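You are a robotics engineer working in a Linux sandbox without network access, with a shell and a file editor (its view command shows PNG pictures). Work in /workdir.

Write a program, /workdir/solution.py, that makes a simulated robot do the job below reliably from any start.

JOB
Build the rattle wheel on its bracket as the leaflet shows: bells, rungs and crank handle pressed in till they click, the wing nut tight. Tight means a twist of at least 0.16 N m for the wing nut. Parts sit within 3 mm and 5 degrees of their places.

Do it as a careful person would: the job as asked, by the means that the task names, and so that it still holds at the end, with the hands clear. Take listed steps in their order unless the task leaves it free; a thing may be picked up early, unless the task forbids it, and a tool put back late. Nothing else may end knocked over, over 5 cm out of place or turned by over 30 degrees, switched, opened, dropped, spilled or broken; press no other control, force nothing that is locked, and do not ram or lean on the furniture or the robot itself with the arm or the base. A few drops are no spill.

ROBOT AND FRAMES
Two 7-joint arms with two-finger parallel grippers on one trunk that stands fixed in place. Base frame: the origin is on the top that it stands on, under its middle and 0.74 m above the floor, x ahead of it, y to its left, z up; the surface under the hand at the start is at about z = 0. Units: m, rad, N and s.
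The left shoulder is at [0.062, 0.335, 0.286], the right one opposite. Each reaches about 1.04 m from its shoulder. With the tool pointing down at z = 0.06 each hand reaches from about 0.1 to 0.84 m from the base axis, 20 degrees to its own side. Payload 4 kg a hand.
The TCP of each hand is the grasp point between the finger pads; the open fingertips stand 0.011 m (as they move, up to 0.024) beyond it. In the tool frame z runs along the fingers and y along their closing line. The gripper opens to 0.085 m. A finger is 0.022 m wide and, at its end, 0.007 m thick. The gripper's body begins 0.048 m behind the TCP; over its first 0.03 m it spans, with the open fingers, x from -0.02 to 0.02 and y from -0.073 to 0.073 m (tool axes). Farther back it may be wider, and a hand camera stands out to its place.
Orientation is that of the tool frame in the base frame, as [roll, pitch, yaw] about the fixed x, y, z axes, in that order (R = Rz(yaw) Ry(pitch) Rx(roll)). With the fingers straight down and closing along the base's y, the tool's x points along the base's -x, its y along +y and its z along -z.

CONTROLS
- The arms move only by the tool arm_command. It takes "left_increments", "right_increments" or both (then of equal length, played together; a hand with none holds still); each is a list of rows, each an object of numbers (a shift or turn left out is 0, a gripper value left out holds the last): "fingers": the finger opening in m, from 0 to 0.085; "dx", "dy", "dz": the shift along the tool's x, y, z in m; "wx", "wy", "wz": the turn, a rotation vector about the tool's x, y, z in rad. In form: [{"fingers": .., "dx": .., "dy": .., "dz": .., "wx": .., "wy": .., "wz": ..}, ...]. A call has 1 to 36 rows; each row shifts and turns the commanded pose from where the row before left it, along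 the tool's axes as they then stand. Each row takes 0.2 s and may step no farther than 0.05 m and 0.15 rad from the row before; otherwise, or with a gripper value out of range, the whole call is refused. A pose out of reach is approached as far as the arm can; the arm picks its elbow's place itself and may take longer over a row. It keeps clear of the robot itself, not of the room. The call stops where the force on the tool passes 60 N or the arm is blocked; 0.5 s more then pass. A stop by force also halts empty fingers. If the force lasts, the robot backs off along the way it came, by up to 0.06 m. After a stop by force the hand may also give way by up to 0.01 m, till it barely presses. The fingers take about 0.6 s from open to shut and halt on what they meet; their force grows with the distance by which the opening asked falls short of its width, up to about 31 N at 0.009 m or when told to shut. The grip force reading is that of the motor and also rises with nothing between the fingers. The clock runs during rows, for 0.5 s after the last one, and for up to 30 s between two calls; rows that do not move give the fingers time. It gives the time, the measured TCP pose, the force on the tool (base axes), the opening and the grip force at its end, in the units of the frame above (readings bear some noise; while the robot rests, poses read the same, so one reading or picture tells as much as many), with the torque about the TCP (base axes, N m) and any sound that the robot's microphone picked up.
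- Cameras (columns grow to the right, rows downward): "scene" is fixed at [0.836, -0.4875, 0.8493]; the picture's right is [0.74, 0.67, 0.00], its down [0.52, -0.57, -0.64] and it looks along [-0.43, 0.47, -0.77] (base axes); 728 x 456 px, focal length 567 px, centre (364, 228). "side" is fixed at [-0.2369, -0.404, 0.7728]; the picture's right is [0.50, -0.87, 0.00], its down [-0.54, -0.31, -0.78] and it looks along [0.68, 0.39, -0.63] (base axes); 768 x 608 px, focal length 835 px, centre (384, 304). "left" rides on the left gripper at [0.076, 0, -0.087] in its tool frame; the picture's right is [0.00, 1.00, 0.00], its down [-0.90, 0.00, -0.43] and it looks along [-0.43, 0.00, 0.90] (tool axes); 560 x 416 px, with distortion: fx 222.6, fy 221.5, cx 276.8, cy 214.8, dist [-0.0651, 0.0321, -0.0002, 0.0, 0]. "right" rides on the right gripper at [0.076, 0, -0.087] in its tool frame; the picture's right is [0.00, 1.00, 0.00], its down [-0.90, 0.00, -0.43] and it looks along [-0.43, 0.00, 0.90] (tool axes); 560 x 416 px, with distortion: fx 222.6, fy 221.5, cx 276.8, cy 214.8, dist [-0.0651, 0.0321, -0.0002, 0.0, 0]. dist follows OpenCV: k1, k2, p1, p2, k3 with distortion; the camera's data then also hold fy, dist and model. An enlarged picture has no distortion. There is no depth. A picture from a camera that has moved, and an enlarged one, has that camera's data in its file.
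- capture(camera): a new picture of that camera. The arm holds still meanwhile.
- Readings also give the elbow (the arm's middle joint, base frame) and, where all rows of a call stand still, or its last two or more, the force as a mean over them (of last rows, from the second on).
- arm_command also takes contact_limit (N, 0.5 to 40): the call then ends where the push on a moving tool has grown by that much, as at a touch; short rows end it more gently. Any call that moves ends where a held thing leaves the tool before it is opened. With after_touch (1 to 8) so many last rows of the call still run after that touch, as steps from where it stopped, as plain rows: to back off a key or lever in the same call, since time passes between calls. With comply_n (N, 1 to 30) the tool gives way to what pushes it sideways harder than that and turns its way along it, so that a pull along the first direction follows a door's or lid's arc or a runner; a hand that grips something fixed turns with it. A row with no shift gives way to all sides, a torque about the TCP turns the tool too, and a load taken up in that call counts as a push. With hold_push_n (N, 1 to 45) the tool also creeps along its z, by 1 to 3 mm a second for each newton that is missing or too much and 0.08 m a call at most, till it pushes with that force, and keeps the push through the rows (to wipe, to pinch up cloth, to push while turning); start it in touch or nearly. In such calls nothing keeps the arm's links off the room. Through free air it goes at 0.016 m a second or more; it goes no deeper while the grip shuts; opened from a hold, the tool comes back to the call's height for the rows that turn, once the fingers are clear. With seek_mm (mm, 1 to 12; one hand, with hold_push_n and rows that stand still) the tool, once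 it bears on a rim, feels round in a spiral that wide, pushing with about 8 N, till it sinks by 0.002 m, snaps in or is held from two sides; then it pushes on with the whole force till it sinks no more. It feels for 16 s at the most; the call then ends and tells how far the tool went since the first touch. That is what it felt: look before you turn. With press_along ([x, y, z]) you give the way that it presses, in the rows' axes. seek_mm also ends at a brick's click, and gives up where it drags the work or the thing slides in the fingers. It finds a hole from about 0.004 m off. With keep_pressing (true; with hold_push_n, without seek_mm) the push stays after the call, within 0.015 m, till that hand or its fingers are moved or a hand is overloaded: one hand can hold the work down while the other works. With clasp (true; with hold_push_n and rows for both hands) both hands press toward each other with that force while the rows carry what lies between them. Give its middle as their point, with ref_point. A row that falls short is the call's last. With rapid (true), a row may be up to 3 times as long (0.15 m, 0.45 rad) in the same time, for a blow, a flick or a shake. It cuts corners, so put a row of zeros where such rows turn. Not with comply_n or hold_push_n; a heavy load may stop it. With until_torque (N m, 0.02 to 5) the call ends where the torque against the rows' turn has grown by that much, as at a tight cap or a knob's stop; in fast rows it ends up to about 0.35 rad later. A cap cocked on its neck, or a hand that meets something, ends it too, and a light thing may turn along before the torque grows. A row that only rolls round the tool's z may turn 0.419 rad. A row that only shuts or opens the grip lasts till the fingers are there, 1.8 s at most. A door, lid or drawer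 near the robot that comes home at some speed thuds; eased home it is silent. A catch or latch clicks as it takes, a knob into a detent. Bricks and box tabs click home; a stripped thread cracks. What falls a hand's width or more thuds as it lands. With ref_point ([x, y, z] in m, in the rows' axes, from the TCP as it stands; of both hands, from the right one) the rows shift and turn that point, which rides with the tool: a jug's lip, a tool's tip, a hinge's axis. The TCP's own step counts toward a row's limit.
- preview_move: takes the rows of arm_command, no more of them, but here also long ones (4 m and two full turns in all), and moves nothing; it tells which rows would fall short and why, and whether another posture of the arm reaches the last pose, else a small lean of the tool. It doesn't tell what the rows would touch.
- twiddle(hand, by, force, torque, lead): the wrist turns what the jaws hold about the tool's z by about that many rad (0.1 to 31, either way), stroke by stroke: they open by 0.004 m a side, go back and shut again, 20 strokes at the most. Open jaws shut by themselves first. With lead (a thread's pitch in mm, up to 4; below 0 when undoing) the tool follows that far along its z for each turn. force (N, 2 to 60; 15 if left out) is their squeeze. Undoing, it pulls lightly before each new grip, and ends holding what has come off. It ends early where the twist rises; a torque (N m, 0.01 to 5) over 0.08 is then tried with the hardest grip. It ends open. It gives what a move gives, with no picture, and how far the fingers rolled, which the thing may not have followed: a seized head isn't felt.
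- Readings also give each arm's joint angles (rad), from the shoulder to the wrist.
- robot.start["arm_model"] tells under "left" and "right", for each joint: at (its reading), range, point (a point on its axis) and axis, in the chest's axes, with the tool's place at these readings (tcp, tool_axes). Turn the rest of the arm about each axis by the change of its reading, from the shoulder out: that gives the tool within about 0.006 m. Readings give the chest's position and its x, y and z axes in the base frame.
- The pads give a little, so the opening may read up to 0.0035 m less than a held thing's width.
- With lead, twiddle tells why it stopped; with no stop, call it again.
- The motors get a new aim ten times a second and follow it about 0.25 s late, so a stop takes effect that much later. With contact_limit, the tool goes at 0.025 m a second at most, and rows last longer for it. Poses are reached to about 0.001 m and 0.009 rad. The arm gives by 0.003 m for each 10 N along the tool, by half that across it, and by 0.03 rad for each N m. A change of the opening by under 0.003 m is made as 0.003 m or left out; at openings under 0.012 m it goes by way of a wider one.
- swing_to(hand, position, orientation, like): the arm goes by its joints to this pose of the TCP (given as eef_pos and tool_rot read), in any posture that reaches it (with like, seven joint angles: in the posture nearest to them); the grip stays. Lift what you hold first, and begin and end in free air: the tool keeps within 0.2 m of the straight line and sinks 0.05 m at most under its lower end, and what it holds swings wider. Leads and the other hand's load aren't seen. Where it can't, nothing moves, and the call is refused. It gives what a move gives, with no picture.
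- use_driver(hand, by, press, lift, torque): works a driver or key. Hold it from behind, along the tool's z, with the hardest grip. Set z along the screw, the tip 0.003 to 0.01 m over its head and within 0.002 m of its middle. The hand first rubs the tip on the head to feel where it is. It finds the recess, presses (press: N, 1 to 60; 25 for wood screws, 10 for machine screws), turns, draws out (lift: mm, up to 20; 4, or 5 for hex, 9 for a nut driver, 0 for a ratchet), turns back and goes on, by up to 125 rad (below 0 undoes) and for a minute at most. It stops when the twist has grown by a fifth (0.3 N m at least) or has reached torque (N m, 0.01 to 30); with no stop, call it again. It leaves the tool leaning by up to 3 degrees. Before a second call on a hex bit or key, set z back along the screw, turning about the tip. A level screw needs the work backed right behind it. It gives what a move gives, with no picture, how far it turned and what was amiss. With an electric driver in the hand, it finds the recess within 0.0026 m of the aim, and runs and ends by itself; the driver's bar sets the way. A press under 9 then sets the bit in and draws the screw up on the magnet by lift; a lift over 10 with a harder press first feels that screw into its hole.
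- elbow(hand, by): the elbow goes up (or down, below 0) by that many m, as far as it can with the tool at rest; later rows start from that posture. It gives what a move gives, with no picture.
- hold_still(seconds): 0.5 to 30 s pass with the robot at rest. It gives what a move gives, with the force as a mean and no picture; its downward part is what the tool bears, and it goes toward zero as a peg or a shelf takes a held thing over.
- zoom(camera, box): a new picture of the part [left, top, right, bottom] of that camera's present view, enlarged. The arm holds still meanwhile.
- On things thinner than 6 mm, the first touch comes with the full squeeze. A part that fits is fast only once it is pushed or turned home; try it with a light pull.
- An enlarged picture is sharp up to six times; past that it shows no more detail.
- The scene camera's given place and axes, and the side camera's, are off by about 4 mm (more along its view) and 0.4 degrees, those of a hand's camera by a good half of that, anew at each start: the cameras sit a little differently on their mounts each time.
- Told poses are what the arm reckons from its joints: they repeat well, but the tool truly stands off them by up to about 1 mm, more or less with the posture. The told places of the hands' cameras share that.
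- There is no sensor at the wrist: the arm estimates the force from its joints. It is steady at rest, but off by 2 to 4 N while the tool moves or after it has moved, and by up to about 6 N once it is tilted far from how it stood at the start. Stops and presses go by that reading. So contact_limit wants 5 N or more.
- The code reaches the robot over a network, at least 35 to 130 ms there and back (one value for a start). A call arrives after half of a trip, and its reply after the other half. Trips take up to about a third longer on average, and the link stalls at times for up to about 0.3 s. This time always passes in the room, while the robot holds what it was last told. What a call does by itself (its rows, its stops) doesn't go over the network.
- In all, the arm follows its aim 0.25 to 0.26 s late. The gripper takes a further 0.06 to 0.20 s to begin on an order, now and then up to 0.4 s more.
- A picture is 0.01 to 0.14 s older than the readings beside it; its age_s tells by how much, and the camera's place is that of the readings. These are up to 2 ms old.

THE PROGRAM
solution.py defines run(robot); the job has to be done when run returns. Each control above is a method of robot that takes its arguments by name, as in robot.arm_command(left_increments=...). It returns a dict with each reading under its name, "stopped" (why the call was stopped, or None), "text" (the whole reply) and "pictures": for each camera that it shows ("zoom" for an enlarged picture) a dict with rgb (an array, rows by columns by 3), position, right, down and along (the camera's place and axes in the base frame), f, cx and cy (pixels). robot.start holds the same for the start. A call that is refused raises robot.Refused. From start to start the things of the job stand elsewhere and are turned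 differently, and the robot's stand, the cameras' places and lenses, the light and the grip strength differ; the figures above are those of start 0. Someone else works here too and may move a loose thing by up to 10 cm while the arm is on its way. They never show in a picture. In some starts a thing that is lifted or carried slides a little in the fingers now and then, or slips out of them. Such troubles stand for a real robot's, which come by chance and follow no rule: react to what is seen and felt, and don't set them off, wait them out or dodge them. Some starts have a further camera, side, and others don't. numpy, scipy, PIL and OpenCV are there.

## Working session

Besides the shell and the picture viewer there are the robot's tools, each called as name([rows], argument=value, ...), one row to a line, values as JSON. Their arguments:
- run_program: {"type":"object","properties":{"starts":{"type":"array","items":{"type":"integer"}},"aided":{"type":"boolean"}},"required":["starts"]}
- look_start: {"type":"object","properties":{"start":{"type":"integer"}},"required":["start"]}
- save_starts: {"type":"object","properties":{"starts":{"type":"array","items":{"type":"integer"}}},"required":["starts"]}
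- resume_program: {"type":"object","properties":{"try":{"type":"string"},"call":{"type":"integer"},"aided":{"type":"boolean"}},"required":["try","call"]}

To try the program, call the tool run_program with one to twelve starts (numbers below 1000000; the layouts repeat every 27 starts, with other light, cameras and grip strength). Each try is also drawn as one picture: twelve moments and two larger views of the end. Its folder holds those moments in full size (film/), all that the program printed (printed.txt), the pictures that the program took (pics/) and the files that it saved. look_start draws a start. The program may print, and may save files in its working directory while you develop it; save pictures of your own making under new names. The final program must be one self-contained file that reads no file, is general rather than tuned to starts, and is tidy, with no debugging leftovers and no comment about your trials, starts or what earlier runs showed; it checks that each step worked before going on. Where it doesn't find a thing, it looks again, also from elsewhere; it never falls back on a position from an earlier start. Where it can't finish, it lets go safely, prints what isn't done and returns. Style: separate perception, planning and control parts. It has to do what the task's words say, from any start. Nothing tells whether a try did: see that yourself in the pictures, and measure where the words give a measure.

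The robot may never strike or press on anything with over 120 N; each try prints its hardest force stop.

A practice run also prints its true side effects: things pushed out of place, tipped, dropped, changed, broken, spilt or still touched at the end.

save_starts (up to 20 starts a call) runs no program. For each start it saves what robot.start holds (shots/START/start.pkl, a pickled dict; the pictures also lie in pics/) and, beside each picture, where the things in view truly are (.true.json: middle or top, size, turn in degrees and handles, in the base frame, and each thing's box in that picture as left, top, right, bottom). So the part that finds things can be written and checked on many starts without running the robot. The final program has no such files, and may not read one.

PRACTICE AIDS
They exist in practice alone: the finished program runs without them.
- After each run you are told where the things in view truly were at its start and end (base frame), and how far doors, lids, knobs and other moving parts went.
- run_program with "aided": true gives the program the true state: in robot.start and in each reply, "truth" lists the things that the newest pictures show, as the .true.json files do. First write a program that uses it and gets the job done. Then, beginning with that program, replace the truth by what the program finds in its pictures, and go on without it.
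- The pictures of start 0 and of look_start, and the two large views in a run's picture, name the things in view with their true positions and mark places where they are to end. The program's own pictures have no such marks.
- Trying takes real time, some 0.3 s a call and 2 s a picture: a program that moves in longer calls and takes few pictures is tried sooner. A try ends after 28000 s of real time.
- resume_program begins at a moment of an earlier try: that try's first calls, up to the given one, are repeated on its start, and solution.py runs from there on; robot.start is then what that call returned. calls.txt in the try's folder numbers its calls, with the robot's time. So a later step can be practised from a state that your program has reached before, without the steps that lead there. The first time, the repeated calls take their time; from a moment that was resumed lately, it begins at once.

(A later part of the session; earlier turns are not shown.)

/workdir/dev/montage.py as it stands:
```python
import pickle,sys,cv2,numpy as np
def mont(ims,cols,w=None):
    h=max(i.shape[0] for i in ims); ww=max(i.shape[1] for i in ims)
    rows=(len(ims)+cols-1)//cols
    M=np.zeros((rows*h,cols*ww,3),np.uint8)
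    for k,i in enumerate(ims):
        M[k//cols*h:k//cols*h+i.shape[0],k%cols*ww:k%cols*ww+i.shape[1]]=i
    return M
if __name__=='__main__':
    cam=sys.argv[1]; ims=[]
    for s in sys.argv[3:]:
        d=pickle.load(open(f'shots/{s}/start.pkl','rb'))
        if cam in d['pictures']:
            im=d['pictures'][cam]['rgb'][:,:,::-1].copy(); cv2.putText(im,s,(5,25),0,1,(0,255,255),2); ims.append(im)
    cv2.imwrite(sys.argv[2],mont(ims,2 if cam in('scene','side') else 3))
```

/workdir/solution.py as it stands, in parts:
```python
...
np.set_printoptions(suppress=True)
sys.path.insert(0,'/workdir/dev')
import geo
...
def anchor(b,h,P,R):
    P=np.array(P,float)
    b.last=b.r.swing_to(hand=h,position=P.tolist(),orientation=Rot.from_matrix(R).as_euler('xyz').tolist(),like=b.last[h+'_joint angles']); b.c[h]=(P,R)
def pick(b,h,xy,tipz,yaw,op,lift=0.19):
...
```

View /workdir/tmp/a.png

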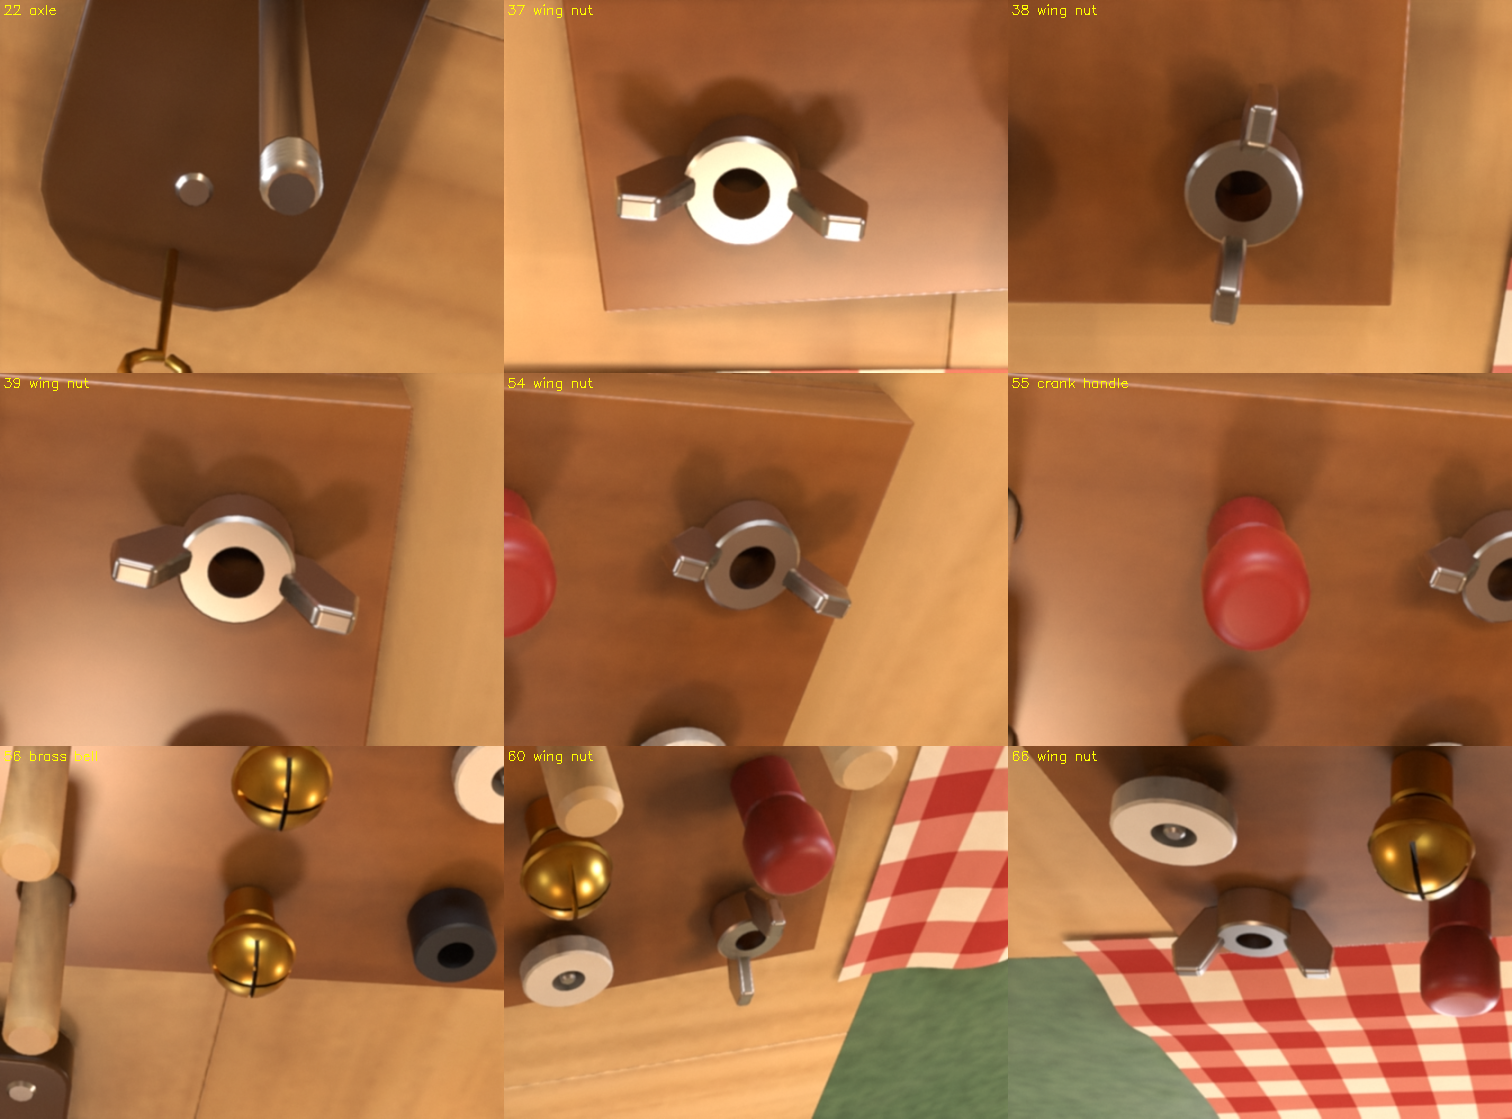

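```bash
mkdir -p /workdir/src; cd /workdir/src
cat > 10_geometry.py <<'E'
"""Builds the rattle wheel on its bracket, in the order of the leaflet.

Parts of this file: geometry, the models of the things, perception, planning, control, the job.
Lengths are in mm and angles in rad; poses are 4 x 4 matrices in the robot's base frame.
"""
import itertools
import re
from collections import namedtuple

import cv2
import numpy as np
from scipy.ndimage import gaussian_filter1d, maximum_filter
from scipy.optimize import least_squares
from scipy.spatial.transform import Rotation

# ======================================================================================
# Geometry
# ======================================================================================

DEG = np.pi / 180
TURN = 2 * np.pi


def shift(x=0.0, y=0.0, z=0.0):
    pose = np.eye(4)
    pose[:3, 3] = x, y, z
    return pose


def twist(step):
    """The pose made of a shift (first three numbers) and a rotation vector (last three)."""
    pose = shift(*step[:3])
    pose[:3, :3] = Rotation.from_rotvec(step[3:]).as_matrix()
    return pose


def untwist(pose):
    return np.r_[pose[:3, 3], Rotation.from_matrix(pose[:3, :3]).as_rotvec()]


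def about(axis, angle):
    i, j = {'x': (1, 2), 'y': (2, 0), 'z': (0, 1)}[axis]
    pose = np.eye(4)
    pose[i, i] = pose[j, j] = np.cos(angle)
    pose[j, i], pose[i, j] = np.sin(angle), -np.sin(angle)
    return pose


def upright(x, y, z, yaw=0.0):
    return shift(x, y, z) @ about('z', yaw)


def on_circle(radius, angle, z=0.0):
    return shift(radius * np.cos(angle), radius * np.sin(angle), z)


def inverse(pose):
    result = np.eye(4)
    result[:3, :3] = pose[:3, :3].T
    result[:3, 3] = -pose[:3, :3].T @ pose[:3, 3]
    return result


def apply(pose, points):
    return np.asarray(points, float) @ pose[:3, :3].T + pose[:3, 3]


def bearing(vector):
    return float(np.arctan2(vector[1], vector[0]))


def yaw_of(pose):
    return bearing(pose[:2, 0])


def lean_of(pose):
    """The angle between a pose's z and the vertical."""
    return float(np.arccos(np.clip(pose[2, 2], -1, 1)))


def apart(a, b):
    """The level distance of two poses."""
    return float(np.linalg.norm(a[:2, 3] - b[:2, 3]))


def wrap(angle, period=TURN):
    return (angle + period / 2) % period - period / 2


def unit(vectors):
    return vectors / np.maximum(np.linalg.norm(vectors, axis=-1, keepdims=True), 1e-12)


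class Solids:
    """A set of boxes and cylinders, to tell what hides a point and what is in the way."""

    def __init__(self, items=()):
        self.items = list(items)  # (pose of the middle, half sizes, is a cylinder)

    @staticmethod
    def box(x, y, z):
        low, high = np.sort(np.array([x, y, z], float)).T
        return Solids([(shift(*(low + high) / 2), (high - low) / 2, False)])

    @staticmethod
    def cylinder(radius, z):
        return Solids([(shift(z=np.mean(z)), np.array([radius, radius, np.ptp(z) / 2]), True)])

    def __add__(self, other):
        return Solids(self.items + other.items)

    def moved(self, pose):
        return Solids((pose @ middle, half, curved) for middle, half, curved in self.items)

    def distance(self, points):
        """The least distance of any of the points from the solids, below 0 inside."""
        least = np.inf
        low, high = points.min(0), points.max(0)
        for middle, half, curved in self.items:
            centre = middle[:3, 3]
            if np.linalg.norm(centre - np.clip(centre, low, high)) - np.linalg.norm(half) > min(least, 40):
                continue
            local = np.abs((points - centre) @ middle[:3, :3])
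            if curved:
                beyond = np.c_[np.hypot(local[:, 0], local[:, 1]) - half[0], local[:, 2] - half[2]]
            else:
                beyond = local - half
            outside = np.linalg.norm(np.maximum(beyond, 0), axis=1)
            least = min(least, (outside + np.minimum(beyond.max(1), 0)).min())
        return min(least, 40.0)

    def hide(self, eye, points, slack=0.15):
        """Which of the points the solids hide from the eye."""
        if not self.items or not len(points):
            return np.zeros(len(points), bool)
        middles, half, curved = (np.array(column) for column in zip(*self.items))
        half = np.maximum(half - slack, 1e-3)[:, None]
        start = np.einsum('mi,mij->mj', eye - middles[:, :3, 3], middles[:, :3, :3])[:, None]
        ray = (points - eye) @ middles[:, :3, :3]
        ray[np.abs(ray) < 1e-9] = 1e-9
        one, other = (-half - start) / ray, (half - start) / ray
        enter, leave = np.minimum(one, other).max(2), np.maximum(one, other).min(2)
        a = (ray[..., :2] ** 2).sum(2)
        b = (ray[..., :2] * start[..., :2]).sum(2)
        square = b * b - a * ((start[..., :2] ** 2).sum(2) - half[..., 0] ** 2)
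        root = np.sqrt(np.maximum(square, 0))
        enter = np.where(curved[:, None], np.maximum(enter, (-b - root) / a), enter)
        leave = np.where(curved[:, None], np.minimum(leave, (-b + root) / a), leave)
        return ((enter < leave) & (enter < 1) & (leave > 0)).any(0)

    def surface(self, step):
        """Points on the solids' surfaces."""
        clouds = [np.zeros((0, 3))]
        for middle, half, curved in self.items:
            axes = [np.linspace(-h, h, int(np.ceil(2 * h / step)) + 1) for h in half]
            if curved:
                angles = np.linspace(0, TURN, max(8, int(TURN * half[0] / step)), endpoint=False)
                ring = np.c_[np.cos(angles), np.sin(angles)]
                layers = [(half[0], z) for z in axes[2]]
                layers += [(r, z) for r in np.arange(0, half[0] - step / 2, step) for z in axes[2][[0, -1]]]
                cloud = np.vstack([np.c_[r * ring, np.full(len(ring), z)] for r, z in layers])
            else:
                cloud = np.stack(np.meshgrid(*axes), -1).reshape(-1, 3)
                cloud = cloud[(np.abs(cloud) > half - 1e-6).any(1)]
            clouds.append(apply(middle, cloud))
        return np.vstack(clouds)


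class Lathe:
    """A turned surface. Its profile of (radius, height) runs with the material on its left."""

    def __init__(self, *profile):
        self.profile = np.array(profile, float)
        along = np.diff(self.profile, axis=0)
        self.lengths = np.linalg.norm(along, axis=1)
        self.normals = unit(along)[:, ::-1] * [1, -1]

    def edges(self, eye, step):
        """Points and directions of the outline and the creases that show to the eye."""
        range_, toward = max(np.hypot(eye[0], eye[1]), 1e-6), bearing(eye)
        points, directions = [np.zeros((0, 3))], [np.zeros((0, 3))]
        for (r, z), before, after in zip(self.profile[1:-1], self.normals, self.normals[1:]):
            angles = np.linspace(0, TURN, max(10, int(TURN * r / step)), endpoint=False)
            sight = np.c_[range_ * np.cos(angles) - r, np.full(len(angles), eye[2] - z)]
            front_before, front_after = sight @ before > 0, sight @ after > 0
            convex = before[0] * after[1] - before[1] * after[0] > 0
            shown = (convex & (front_before != front_after)) | (front_before & front_after & (before @ after < 0.5))
            angles = angles[shown] + toward
            points.append(np.c_[r * np.cos(angles), r * np.sin(angles), np.full(len(angles), z)])
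            directions.append(np.c_[-np.sin(angles), np.cos(angles), np.zeros(len(angles))])
        for a, b, normal, length in zip(self.profile, self.profile[1:], self.normals, self.lengths):
            cosine = (a[0] - normal[1] * (eye[2] - a[1]) / max(normal[0], 1e-6)) / range_
            count = int(round(length / step))
            if normal[0] < 0.05 or abs(cosine) >= 1 or not count:
                continue
            r, z = (a + (b - a) * (np.arange(count)[:, None] + 0.5) / count).T
            for angle in toward + np.arccos(cosine) * np.array([1, -1]):
                out = np.array([np.cos(angle), np.sin(angle)])
                points.append(np.c_[r[:, None] * out, z])
                directions.append(np.tile(np.r_[-normal[1] * out, normal[0]], (count, 1)))
        return np.vstack(points), np.vstack(directions)


class Outline:
    """Straight edges through a row of corners."""

    def __init__(self, corners, closed=True):
        corners = np.array(corners, float)
        self.corners = np.vstack([corners, corners[:1]]) if closed else corners

    def edges(self, eye, step):
        along = np.diff(self.corners, axis=0)
        ends = np.r_[0, np.cumsum(np.linalg.norm(along, axis=1))]
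        count = max(2, int(ends[-1] / step))
        spots = (np.arange(count) + 0.5) / count * ends[-1]
        side = np.searchsorted(ends, spots) - 1
        directions = unit(along)[side]
        return self.corners[side] + directions * (spots - ends[side])[:, None], directions


class Shape:
    """A rigid thing: the pieces whose edges can be seen, and the solids that fill it."""

    def __init__(self, name, pieces, solids, level, hull=None):
        self.name = name
        self.pieces = [p if isinstance(p, tuple) else (p, np.eye(4)) for p in pieces]
        self.solids = solids  # lies within the thing
        self.hull = hull or solids  # holds the thing
        self.level = level  # the height at which most of its edges lie
        self.cloud = self.hull.surface(5.0)
        self.radius = np.hypot(*self.cloud[:, :2].T).max() if len(self.cloud) else 0.0
        self.height = self.cloud[:, 2].max() if len(self.cloud) else 0.0

    def edges(self, pose, eye, step):
        points, directions = [], []
        for piece, place in self.pieces:
            at = pose @ place
            p, d = piece.edges(apply(inverse(at), eye), step)
            points.append(apply(at, p))
            directions.append(d @ at[:3, :3].T)
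        return np.vstack(points), np.vstack(directions)

    def joined(self, others):
        """This shape with others, given as (shape, pose in this one's frame), as one thing."""
        pieces, solids = list(self.pieces), self.solids
        for other, place in others:
            pieces += [(piece, place @ at) for piece, at in other.pieces]
            solids = solids + other.solids.moved(place)
        return Shape(self.name, pieces, solids, self.level)


E
cat > 20_models.py <<'E'
# ======================================================================================
# The things of the job. Each has its origin in the middle of its underside.
# ======================================================================================

AXLE_TOP = 130.0
AXLE_SHOULDER = 121.5  # where the thread ends
RUNG_CIRCLE, BELL_CIRCLE = 44.0, 26.0
HOLE_ANGLES = [(30 + 60 * k) * DEG for k in range(6)]  # a disc's x axis runs through its pegs
CRANK_FROM_EYE = -60 * DEG  # the leaflet's view from above


def stack(*cylinders):
    return sum((Solids.cylinder(radius, (low, high)) for radius, low, high in cylinders), Solids())


def hole(radius, z):
    return Lathe((radius + 1, z), (radius, z), (radius, z - 1))


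def ring(name, radius, height, bevel):
    side = Lathe((4.4, 1), (4.4, 0), (radius - bevel, 0), (radius, bevel), (radius, height - bevel),
                 (radius - bevel, height), (4.4, height), (4.4, height - 1))
    return Shape(name, [side], stack((radius - bevel / 2, 0, height)), height)


def peg(radius, foot, top):
    side = Lathe((radius + 1, foot), (radius, foot), (radius, top - 0.8), (radius - 0.8, top), (0, top))
    return Shape('peg', [side], stack((radius - 0.3, foot, top)), top)


def disc(name, thickness, boss, height, bore):
    side = Lathe((0, 0), (57, 0), (58, 1), (58, thickness - 1), (57, thickness), (boss, thickness),
                 (boss, height - 1), (boss - 1, height), (4.4, height), (4.4, height - 1))
    holes = [(hole(bore, thickness), on_circle(RUNG_CIRCLE, angle)) for angle in HOLE_ANGLES]
    solids = stack((57, 0, thickness), (boss - 0.5, thickness, height))
    return Shape(name, [side] + holes, solids, thickness, stack((58, 0, thickness), (boss, thickness, height)))


def bell():
    ball = [(10 * np.cos(a), 18 + 10 * np.sin(a)) for a in np.arange(-52.5, 90, 15) * DEG]
    side = Lathe((0, 0), (6, 0), *ball, (0, 28))
    solids = stack((5.9, 0, 26), (8, 12, 24), (9.3, 14.5, 21.5))
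    return Shape('bell', [side], solids, 18, stack((6, 0, 10), (10, 10, 28)))


def wing_nut():
    side = Lathe((4.25, 1), (4.25, 0), (8, 0), (8.7, 0.7), (8.7, 9.3), (8, 10), (4.25, 10), (4.25, 9))
    wing = Outline([(8.7, 0, 1), (15, 0, 5), (19, 0, 14), (19, 0, 19), (13, 0, 19), (7, 0, 10)], closed=False)
    wings = [(wing, about('z', angle) @ shift(y=y)) for angle in (0, np.pi) for y in (-1.7, 1.7)]
    blade = Solids.box((8.7, 15), (-1.7, 1.7), (5, 12)) + Solids.box((13, 18.3), (-1.7, 1.7), (12, 19))
    solids = stack((8.4, 0, 10)) + blade + blade.moved(about('z', np.pi))
    return Shape('wing nut', [side] + wings, solids, 10, stack((8.7, 0, 10)) + Solids.box((-19, 19), (-2, 2), (4, 19)))


def bracket():
    nose = [(61 + 35 * np.cos(a), 35 * np.sin(a), 15.5) for a in np.linspace(-90, 90, 11) * DEG]
    tail = [(-85 - 10 * np.sin(a), side * 25 + 10 * np.cos(a), 15.5)
            for side, start in ((1, 0), (-1, 90)) for a in np.linspace(start, start + 90, 4) * DEG]
    head = Lathe((5, 16), (4.2, 16), (4.2, 16.6), (3, 17.6), (0, 17.6))
    screws = [(head, shift(x, y)) for x, y in ((-81, 22), (-81, -22), (62, 0))]
    solids = Solids.box((-85, 61), (-34, 34), (0, 15)) + AXLE.solids
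    hull = Solids.box((-95, 96), (-35, 35), (0, 17)) + AXLE.solids + stack((10, 16, 86)).moved(shift(82))
    return Shape('bracket', [Outline(nose + tail)] + screws + AXLE.pieces, solids, 15.5, hull)


def holder():
    top = Outline([(-75, -100, 20), (75, -100, 20), (75, 100, 20), (-75, 100, 20)])
    return Shape('holder', [top], Solids.box((-75, 75), (-100, 100), (0, 19.8)), 20)


def leaflet():
    face = shift(y=-96.5) @ about('x', 60 * DEG)
    sheet = Outline([(-210, 0, 0), (210, 0, 0), (210, 306, 0), (-210, 306, 0)])
    solids = Solids.box((-210, 210), (0, 306), (-2, 0)).moved(face)
    hull = Solids.box((-225, 225), (0, 318), (-30, 10)).moved(face) + Solids.box((-225, 225), (-100, 105), (0, 10))
    return Shape('leaflet', [(sheet, face)], solids, 130, hull)


AXLE = Shape('axle', [Lathe((5, 16), (4, 16), (4, AXLE_TOP - 1), (3, AXLE_TOP), (0, AXLE_TOP))],
             stack((4, 16, AXLE_TOP)), AXLE_TOP)
BRACKET, HOLDER, LEAFLET = bracket(), holder(), leaflet()
SPACER, WASHER = ring('spacer', 10, 14, 0.6), ring('washer', 12, 6, 0.6)
HUB, COVER = disc('hub disc', 12, 13, 58, 6.15), disc('cover disc', 10, 14, 26, 6.6)
BELL_PEG, CRANK_PEG = peg(2.5, 12, 20), peg(3, 10, 20)
BELL, NUT = bell(), wing_nut()
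RUNG = Shape('rung', [Lathe((0, 0), (4.6, 0), (6, 1.4), (6, 62.6), (4.6, 64), (0, 64))],
             stack((5.9, 1, 63)), 50, stack((6, 0, 64)))
CRANK = Shape('crank handle',
              [Lathe((0, 0), (7.5, 0), (7.5, 10), (6.5, 13), (9.5, 20), (9.5, 26), (8, 29), (6, 30), (0, 30))],
              stack((6.5, 0, 29.5), (7.4, 0, 10), (9.3, 20, 26)), 24, stack((7.5, 0, 14), (9.5, 14, 30)))

# What the holder offers, and where.
HOLDER_SEATS = ([(SPACER, shift(-50, -75, 20)), (WASHER, shift(0, -75, 26)), (NUT, upright(50, -75, 20, 80 * DEG)),
                 (BELL, shift(-50, -25, 20)), (BELL, shift(0, -25, 20)), (CRANK, shift(50, -25, 20))]
                + [(RUNG, shift(x, y, 5)) for y in (25, 75) for x in (-50, 0, 50)])

# The gripper, in the tool frame.
WRIST_BEHIND_TCP = 309.5
CAMERA_MOUNT = shift(75.67, 0, -87.2) @ about('z', 90 * DEG) @ about('x', -25.5 * DEG)


def fingertip(gap):
    """How far the fingertips stand beyond the TCP."""
    return np.sqrt(57.5 ** 2 - (gap / 2 - 5.7) ** 2) - 33.2


def fingers(gap):
    half, tip = gap / 2, fingertip(gap)
    finger = (Solids.box((-11, 11), (half, half + 8), (tip - 38, tip))
              + Solids.box((-13.5, 13.5), (half + 4, half + 18), (tip - 48, tip - 24))
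              + Solids.box((-19.5, 19.5), (half + 4, half + 34), (tip - 62, tip - 40))
              + Solids.box((-19.5, 19.5), (10, 62 + half / 4), (-90, tip - 58)))
    return finger + finger.moved(about('z', np.pi))


HAND = (Solids.box((-20, 20), (-40, 40), (-80, -48)) + stack((40, -140, -78))
        + Solids.box((35, 102), (-28, 28), (-140, -72)))


E
cat > 30_perception.py <<'E'
# ======================================================================================
# Perception: the things' edges are matched to those in the pictures
# ======================================================================================

Fix = namedtuple('Fix', 'pose support weight count')

# How far a fit may move a thing, along and about the axes of a frame (mm, rad).
ON_ITS_LEVEL = (20, 20, 0, 0, 0, 0.3)
UPRIGHT = (20, 20, 20, 0, 0, 0.3)
ANY_WAY = (20, 20, 20, 0.3, 0.3, 0.3)


class View:
    """A picture without distortion, with the pose of the camera that took it."""

    def __init__(self, picture, camera=None, screens=Solids()):
        if camera is None:
            u, _, vt = np.linalg.svd(np.array([picture[axis] for axis in ('right', 'down', 'along')]).T)
            camera = shift(*np.array(picture['position']) * 1000)
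            camera[:3, :3] = u @ vt
        self.camera, self.eye, self.screens = camera, camera[:3, 3], screens
        self.image = cv2.GaussianBlur(np.asarray(picture['rgb'], np.float32), (0, 0), 0.7)
        self.focal = float(picture['f'])
        self.centre = np.array([picture['cx'], picture['cy']], float) - 0.5
        self.size = np.array(self.image.shape[1::-1])
        slope = np.linalg.norm(self.image[1:] - self.image[:-1], axis=2)
        self.grain = max(0.6, float(np.percentile(slope, 30)))

    def project(self, points):
        local = (points - self.eye) @ self.camera[:3, :3]
        return local[..., :2] / np.maximum(local[..., 2:], 1.0) * self.focal + self.centre

    def holds(self, pixels, border=3):
        return ((pixels > border) & (pixels < self.size - 1 - border)).all(-1)

    def pixel_size(self, point):
        return max((point - self.eye) @ self.camera[:3, 2], 1.0) / self.focal

    def onto_level(self, points, z):
        """Where the lines of sight through the points meet the height z."""
        rays = points - self.eye
        return self.eye + rays * ((z - self.eye[2]) / np.minimum(rays[..., 2:], -1e-6))

    def sample(self, pixels, image=None):
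        pixels = np.atleast_3d(pixels.T).T.astype(np.float32) if pixels.ndim == 2 else pixels.astype(np.float32)
        return cv2.remap(self.image if image is None else image, np.ascontiguousarray(pixels[..., 0]),
                         np.ascontiguousarray(pixels[..., 1]), cv2.INTER_LINEAR, borderMode=cv2.BORDER_REPLICATE)

    def colours(self, points):
        return self.sample(self.project(np.asarray(points, float))[None])[0]

    def visible_edges(self, shape, pose, screens, spacing):
        """The shape's edge points in sight, about `spacing` pixels apart, and their directions."""
        step = spacing * self.pixel_size(apply(pose, (0, 0, shape.level)))
        points, directions = shape.edges(pose, self.eye, step)
        keep = self.holds(self.project(points))
        points, directions = points[keep], directions[keep]
        keep = ~(shape.solids.moved(pose).hide(self.eye, points) | (screens + self.screens).hide(self.eye, points, 0))
        return points[keep], directions[keep]


class EdgeProbe:
    """The picture's edges across each visible edge point of a shape."""

    def __init__(self, view, shape, pose, screens, width):
        self.view = view
        points, directions = view.visible_edges(shape, pose, screens, 4.0)
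        self.local = apply(inverse(pose), points)
        self.pixels = view.project(points)
        along = unit(view.project(points + 0.01 * directions) - self.pixels)
        self.across = along[:, ::-1] * [1, -1]
        steps = np.arange(-width - 1, width + 1.01, 0.5)
        self.offsets = self.strengths = np.zeros((len(points), 1))
        if not len(points):
            return
        line = self.pixels[:, None] + self.across[:, None] * steps[:, None]
        bands = [view.sample(line + along[:, None] * aside) for aside in (-1.5, 0, 1.5)]
        slope = 2 * np.linalg.norm(gaussian_filter1d(sum(bands) / 3, 1.2, axis=1, order=1, mode='nearest'), axis=2)
        askew = np.linalg.norm(bands[2] - bands[0], axis=2)[:, 1:-1] / 3
        before, here, after = slope[:, :-2], slope[:, 1:-1], slope[:, 2:]
        peak = (here > before) & (here >= after) & (askew < 0.5 * here)
        self.offsets = steps[1:-1] + 0.25 * (before - after) / np.minimum(before - 2 * here + after, -1e-6) * peak
        self.strengths = np.where(peak, here ** 2 / (here ** 2 + (2.5 * view.grain) ** 2), 0)

    def match(self, pose, blur):
        """For a pose: the points, their pixel errors, their weights, and the error per mm of shift."""
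        view, points = self.view, apply(pose, self.local)
        pixels = view.project(points)
        errors = ((pixels - self.pixels) * self.across).sum(1)[:, None] - self.offsets
        merit = self.strengths / (1 + (errors / blur) ** 2) ** 2
        best = np.arange(len(points)), merit.argmax(1)
        depth = (points - view.eye) @ view.camera[:3, 2]
        slope = np.c_[self.across * view.focal, -((pixels - view.centre) * self.across).sum(1)] / depth[:, None]
        return points, errors[best], merit[best], slope @ view.camera[:3, :3].T


def fit(views, shape, guess, freedom, screens=Solids(), axes=np.eye(3), widths=(9, 5, 3)):
    """Moves a shape from a guess till its edges lie on those in the views.

    The fix tells the share of its edges that the pictures bear out (support) and the
    information about a shift and turn of the shape along `axes` (weight).
    """
    freedom = np.array(freedom, float)
    free, pose, moved = freedom > 0, guess.copy(), np.zeros(6)
    for width in widths:
        probes = [EdgeProbe(view, shape, pose, screens, width) for view in views]
        if sum(len(probe.local) for probe in probes) < 12:
            return Fix(guess, 0.0, np.zeros((6, 6)), 0)
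        for blur in np.geomspace(width, width / 2.5, 6):
            points, errors, merits, slopes = map(np.concatenate, zip(*(p.match(pose, blur) for p in probes)))
            rows = np.c_[slopes @ axes, np.cross(points - pose[:3, 3], slopes) @ axes]
            weight = (rows.T * merits) @ rows / blur ** 2
            pull = (rows.T * merits) @ errors / blur ** 2
            prior = 1 / freedom[free] ** 2
            step = np.zeros(6)
            step[free] = -np.linalg.solve(weight[np.ix_(free, free)] + np.diag(prior), pull[free] + prior * moved[free])
            moved += step
            pose[:3, 3] += axes @ step[:3]
            pose[:3, :3] = Rotation.from_rotvec(axes @ step[3:]).as_matrix() @ pose[:3, :3]
    merits = np.concatenate([probe.match(pose, 3.0)[2] for probe in probes])
    return Fix(pose, float(merits.mean()), weight, len(merits))


def sweep(view, shape, guess, reach, yaws=(0.0,), count=1, screens=Solids(), flat=False):
    """The likeliest poses of a shape slid up to `reach` from a guess and turned by the yaws.

    The picture is redrawn as if from above. With `flat`, only edges at the shape's own level count,
    which look the same wherever it stands.
    """
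    middle = apply(guess, (0, 0, shape.level))
    cell = max(view.pixel_size(middle), reach / 350, min(shape.radius / 30, reach / 10))
    kernels = []
    for yaw in yaws:
        pose = shift(*middle) @ about('z', yaw) @ shift(*-middle) @ guess
        if flat:
            points, directions = shape.edges(pose, middle + (0, 0, 2000), 1.5 * cell)
            keep = np.abs(points[:, 2] - middle[2]) < 1.5
            spots, ahead = points[keep], (points + 0.01 * directions)[keep]
        else:
            points, directions = view.visible_edges(shape, pose, screens, 1.5 * cell / view.pixel_size(middle))
            spots, ahead = view.onto_level(points, middle[2]), view.onto_level(points + 0.01 * directions, middle[2])
        if len(spots) >= 8:
            kernels.append((pose, np.round((spots - middle)[:, :2] / cell).astype(int), unit(ahead - spots)))
    if not kernels:
        return []
    span, inner = max(np.abs(spots).max() for _, spots, _ in kernels), int(reach / cell) + 1
    field = edge_field(view, middle, cell, span + inner)
    best, which = np.full((2 * inner + 1,) * 2, -1.0, np.float32), np.zeros((2 * inner + 1,) * 2, int)
    for index, (_, spots, along) in enumerate(kernels):
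        kernel = np.zeros((2 * span + 1, 2 * span + 1, 2), np.float32)
        doubled = np.c_[along[:, 1] ** 2 - along[:, 0] ** 2, -2 * along[:, 0] * along[:, 1]]
        np.add.at(kernel, (spots[:, 1] + span, spots[:, 0] + span), doubled / len(spots))
        score = cv2.matchTemplate(field, kernel, cv2.TM_CCORR)
        which[score > best] = index
        best = np.maximum(best, score)
    rows, columns = np.nonzero(best == maximum_filter(best, max(3, int(min(shape.radius, 20) / cell))))
    order = np.argsort(-best[rows, columns])[:count]
    return [(float(best[r, c]), shift((c - inner) * cell, (r - inner) * cell) @ kernels[which[r, c]][0])
            for r, c in zip(rows[order], columns[order])]


def edge_field(view, middle, cell, half):
    """The directions of the picture's edges on a level square, as doubled angles."""
    steps = np.arange(-half, half + 1) * cell
    grid = np.stack(np.meshgrid(steps, steps, [0.0]), -1)[:, :, 0] + middle
    pixels = view.project(grid)
    coarser = cell / view.pixel_size(middle)
    image = cv2.GaussianBlur(view.image, (0, 0), 0.45 * coarser) if coarser > 1.3 else view.image
    plan = view.sample(pixels, image)
    gx, gy = cv2.Scharr(plan, -1, 1, 0) / 32, cv2.Scharr(plan, -1, 0, 1) / 32
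    field = np.dstack([(gx * gx - gy * gy).sum(2), (2 * gx * gy).sum(2)])
    power = (gx * gx + gy * gy).sum(2)
    floor = np.maximum((3 * view.grain) ** 2, 0.15 * cv2.dilate(power, np.ones((5, 5), np.uint8)))
    field *= (view.holds(pixels) / (power + floor))[..., None]
    return cv2.GaussianBlur(field.astype(np.float32), (0, 0), 0.7)


E
cat > ../dev/build.sh <<'E'
#!/bin/bash
# build.sh [experiment file]: concatenates the parts; dev/sol.py is the plain program for offline use
cd /workdir; cat src/*.py > dev/sol.py
if [ -n "$1" ]; then cat dev/sol.py "$@" > solution.py; else cp dev/sol.py solution.py; fi
E
chmod +x ../dev/build.sh; cat *.py > ../dev/sol.py
cat > ../dev/dv.py <<'E'
"dev helpers"
import sys,pickle,json,glob,time,numpy as np,cv2
sys.path.insert(0,'/workdir/dev')
from sol import *
from montage import mont
np.set_printoptions(precision=2,suppress=True,linewidth=170)
def draw(view,items,sc=1.0,txt='',screens=Solids()):
    im=cv2.resize(np.clip(view.image,0,255).astype(np.uint8)[:,:,::-1].copy(),None,fx=sc,fy=sc,interpolation=cv2.INTER_CUBIC)
    for k,(sh,pose) in enumerate(items):
        P,_=view.visible_edges(sh,pose,screens,6/sc)
        for u in view.project(P): cv2.circle(im,tuple(np.round(((u+.5)*sc-.5)*16).astype(int).tolist()),12,[(0,255,0),(255,255,0),(255,0,255),(255,80,0)][k%4],-1,cv2.LINE_AA,4)
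    cv2.putText(im,txt,(3,14),0,0.5,(0,255,255),1); return im
def show(ims,cols,out='/workdir/tmp/a.png'): cv2.imwrite(out,mont(ims,cols))
def start(s): return pickle.load(open(f'/workdir/shots/{s}/start.pkl','rb'))
def truth(s): return sum([json.load(open(f))['things'] for f in glob.glob(f'/workdir/shots/{s}/pics/*.true.json')],[])
def oldview(l,cal=(0.3,2.5,2.5)):
    T=np.eye(4); T[:3,:3]=l['R']; T[:3,3]=l['p']*1e3
    v=View(l['pic'],T@shift(*cal)@CAMERA_MOUNT,fingers(l['gap']*1e3).moved(T)); v.tool=T; return v
def xyzy(p): return np.r_[p[:3,3],yaw_of(p)/DEG]
E
cd /workdir; cat > dev/t1.py <<'E'
from dv import *
L=pickle.load(open('runs/005_start0/log.pkl','rb'))
H=upright(556,-89,0,4*DEG)
full=HOLDER.joined(HOLDER_SEATS)
ims=[]
for i in (49,50,51):
    v=oldview(L[i]); t=time.time(); s=sweep(v,full,H,12,np.arange(-4,5,2)*DEG); t1=time.time(); f=fit([v],full,s[0][1],UPRIGHT); print(i,s[0][0],xyzy(f.pose),f.support,f.count,t1-t,time.time()-t1)
    ims.append(draw(v,[(full,f.pose)]))
H=f.pose
for i in list(range(31,49))+list(range(52,70)):
    v=oldview(L[i]); k={'axle':0,'nylo':1,'wing':2,'bras':4,'cran':5,'spoo':7}[L[i]['tag'][:4]]; sh=HOLDER_SEATS[k][0]
    k=min([j for j in range(12) if HOLDER_SEATS[j][0] is sh],key=lambda j:np.linalg.norm(v.project(apply(H@HOLDER_SEATS[j][1],(0,0,sh.level)))-v.size/2))
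    g=H@HOLDER_SEATS[k][1]; scr=sum([s.solids.moved(H@p) for j,(s,p) in enumerate(HOLDER_SEATS) if j!=k],HOLDER.solids.moved(H))
    s=sweep(v,sh,g,5,screens=scr); f=fit([v],sh,s[0][1],ON_ITS_LEVEL if sh is NUT else (20,20,0,0,0,0),scr); print(i,sh.name,k,'%.2f'%s[0][0],xyzy(inverse(g)@f.pose),'%.2f'%f.support,f.count)
    if i in(31,34,37,40,43,46,66,67,68): ims.append(draw(v,[(sh,f.pose)],screens=scr))
show(ims,3)
E
python3 dev/t1.py
```

```text
49 0.5034730434417725 [555.71 -89.31   0.9    3.69] 0.8173412523353568 747 0.11003684997558594 0.05537080764770508
50 0.5619574189186096 [555.98 -89.34   1.34   3.75] 0.8202413793280767 739 0.09895110130310059 0.05182933807373047
51 0.5239615440368652 [555.99 -89.64   1.32   3.72] 0.8346117610797229 742 0.09818387031555176 0.05178713798522949
31 spacer 0 0.71 [-0.7   0.57  0.   -0.  ] 0.98 216
32 spacer 0 0.71 [-0.32  0.73  0.   -0.  ] 0.92 218
33 spacer 0 0.69 [ 0.18  0.15  0.   -0.  ] 0.96 213
34 washer 1 0.72 [-0.78  0.34  0.   -0.  ] 0.97 209
35 washer 1 0.71 [-0.27  0.7   0.   -0.  ] 0.98 208
36 washer 1 0.71 [ 0.05  0.26  0.   -0.  ] 0.94 206
37 wing nut 2 0.34 [ 0.2   0.88  0.   -0.36] 0.53 408
38 wing nut 2 0.29 [0.81 0.39 0.   0.07] 0.57 389
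39 wing nut 2 0.38 [0.41 0.03 0.   0.02] 0.56 392
40 crank handle 5 0.58 [-0.49  0.29  0.   -0.  ] 0.70 229
41 crank handle 5 0.56 [-0.33  0.96  0.   -0.  ] 0.65 257
42 crank handle 5 0.61 [-0.17  0.43  0.   -0.  ] 0.69 252
43 bell 3 0.55 [-0.52  0.11  0.   -0.  ] 0.68 176
44 bell 3 0.45 [-0.6   0.33  0.   -0.  ] 0.68 174
45 bell 3 0.60 [-0.14  0.47  0.   -0.  ] 0.70 177
46 rung 6 0.67 [-0.79  0.18  0.   -0.  ] 0.87 176
47 rung 6 0.75 [-0.21  0.85  0.   -0.  ] 0.98 176
48 rung 6 0.63 [ 0.31  0.19  0.   -0.  ] 0.88 176
52 spacer 0 0.79 [ 0.06 -0.44  0.   -0.  ] 0.96 128
53 washer 1 0.73 [ 0.23 -0.57  0.   -0.  ] 0.95 141
54 wing nut 2 0.38 [-0.56 -0.77  0.   -1.09] 0.57 298
55 crank handle 5 0.61 [ 0.36 -0.58  0.   -0.  ] 0.69 198
56 bell 3 0.57 [-0.22 -0.52  0.   -0.  ] 0.80 133
57 rung 6 0.74 [ 0.44 -0.44  0.   -0.  ] 0.91 144
58 spacer 0 0.76 [-0.06  1.56  0.   -0.  ] 0.95 124
59 washer 1 0.76 [-0.04  1.45  0.   -0.  ] 0.98 122
60 wing nut 2 0.45 [1.34 0.34 0.   1.11] 0.62 183
61 crank handle 5 0.63 [-0.2  2.3  0.  -0. ] 0.71 153
62 bell 3 0.52 [-0.11  0.89  0.   -0.  ] 0.75 106
63 rung 6 0.75 [-0.31  1.78  0.   -0.  ] 0.98 168
64 spacer 0 0.72 [-2.27  1.22  0.   -0.  ] 0.80 195
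65 washer 1 0.71 [-2.52  1.26  0.   -0.  ] 0.95 152
66 wing nut 2 0.48 [0.68 2.12 0.   2.95] 0.57 254
67 crank handle 5 0.56 [-2.48  1.17  0.   -0.  ] 0.67 124
68 bell 3 0.56 [-1.38  0.78  0.   -0.  ] 0.78 202
69 rung 6 0.72 [-2.24  0.57  0.   -0.  ] 0.92 163
```

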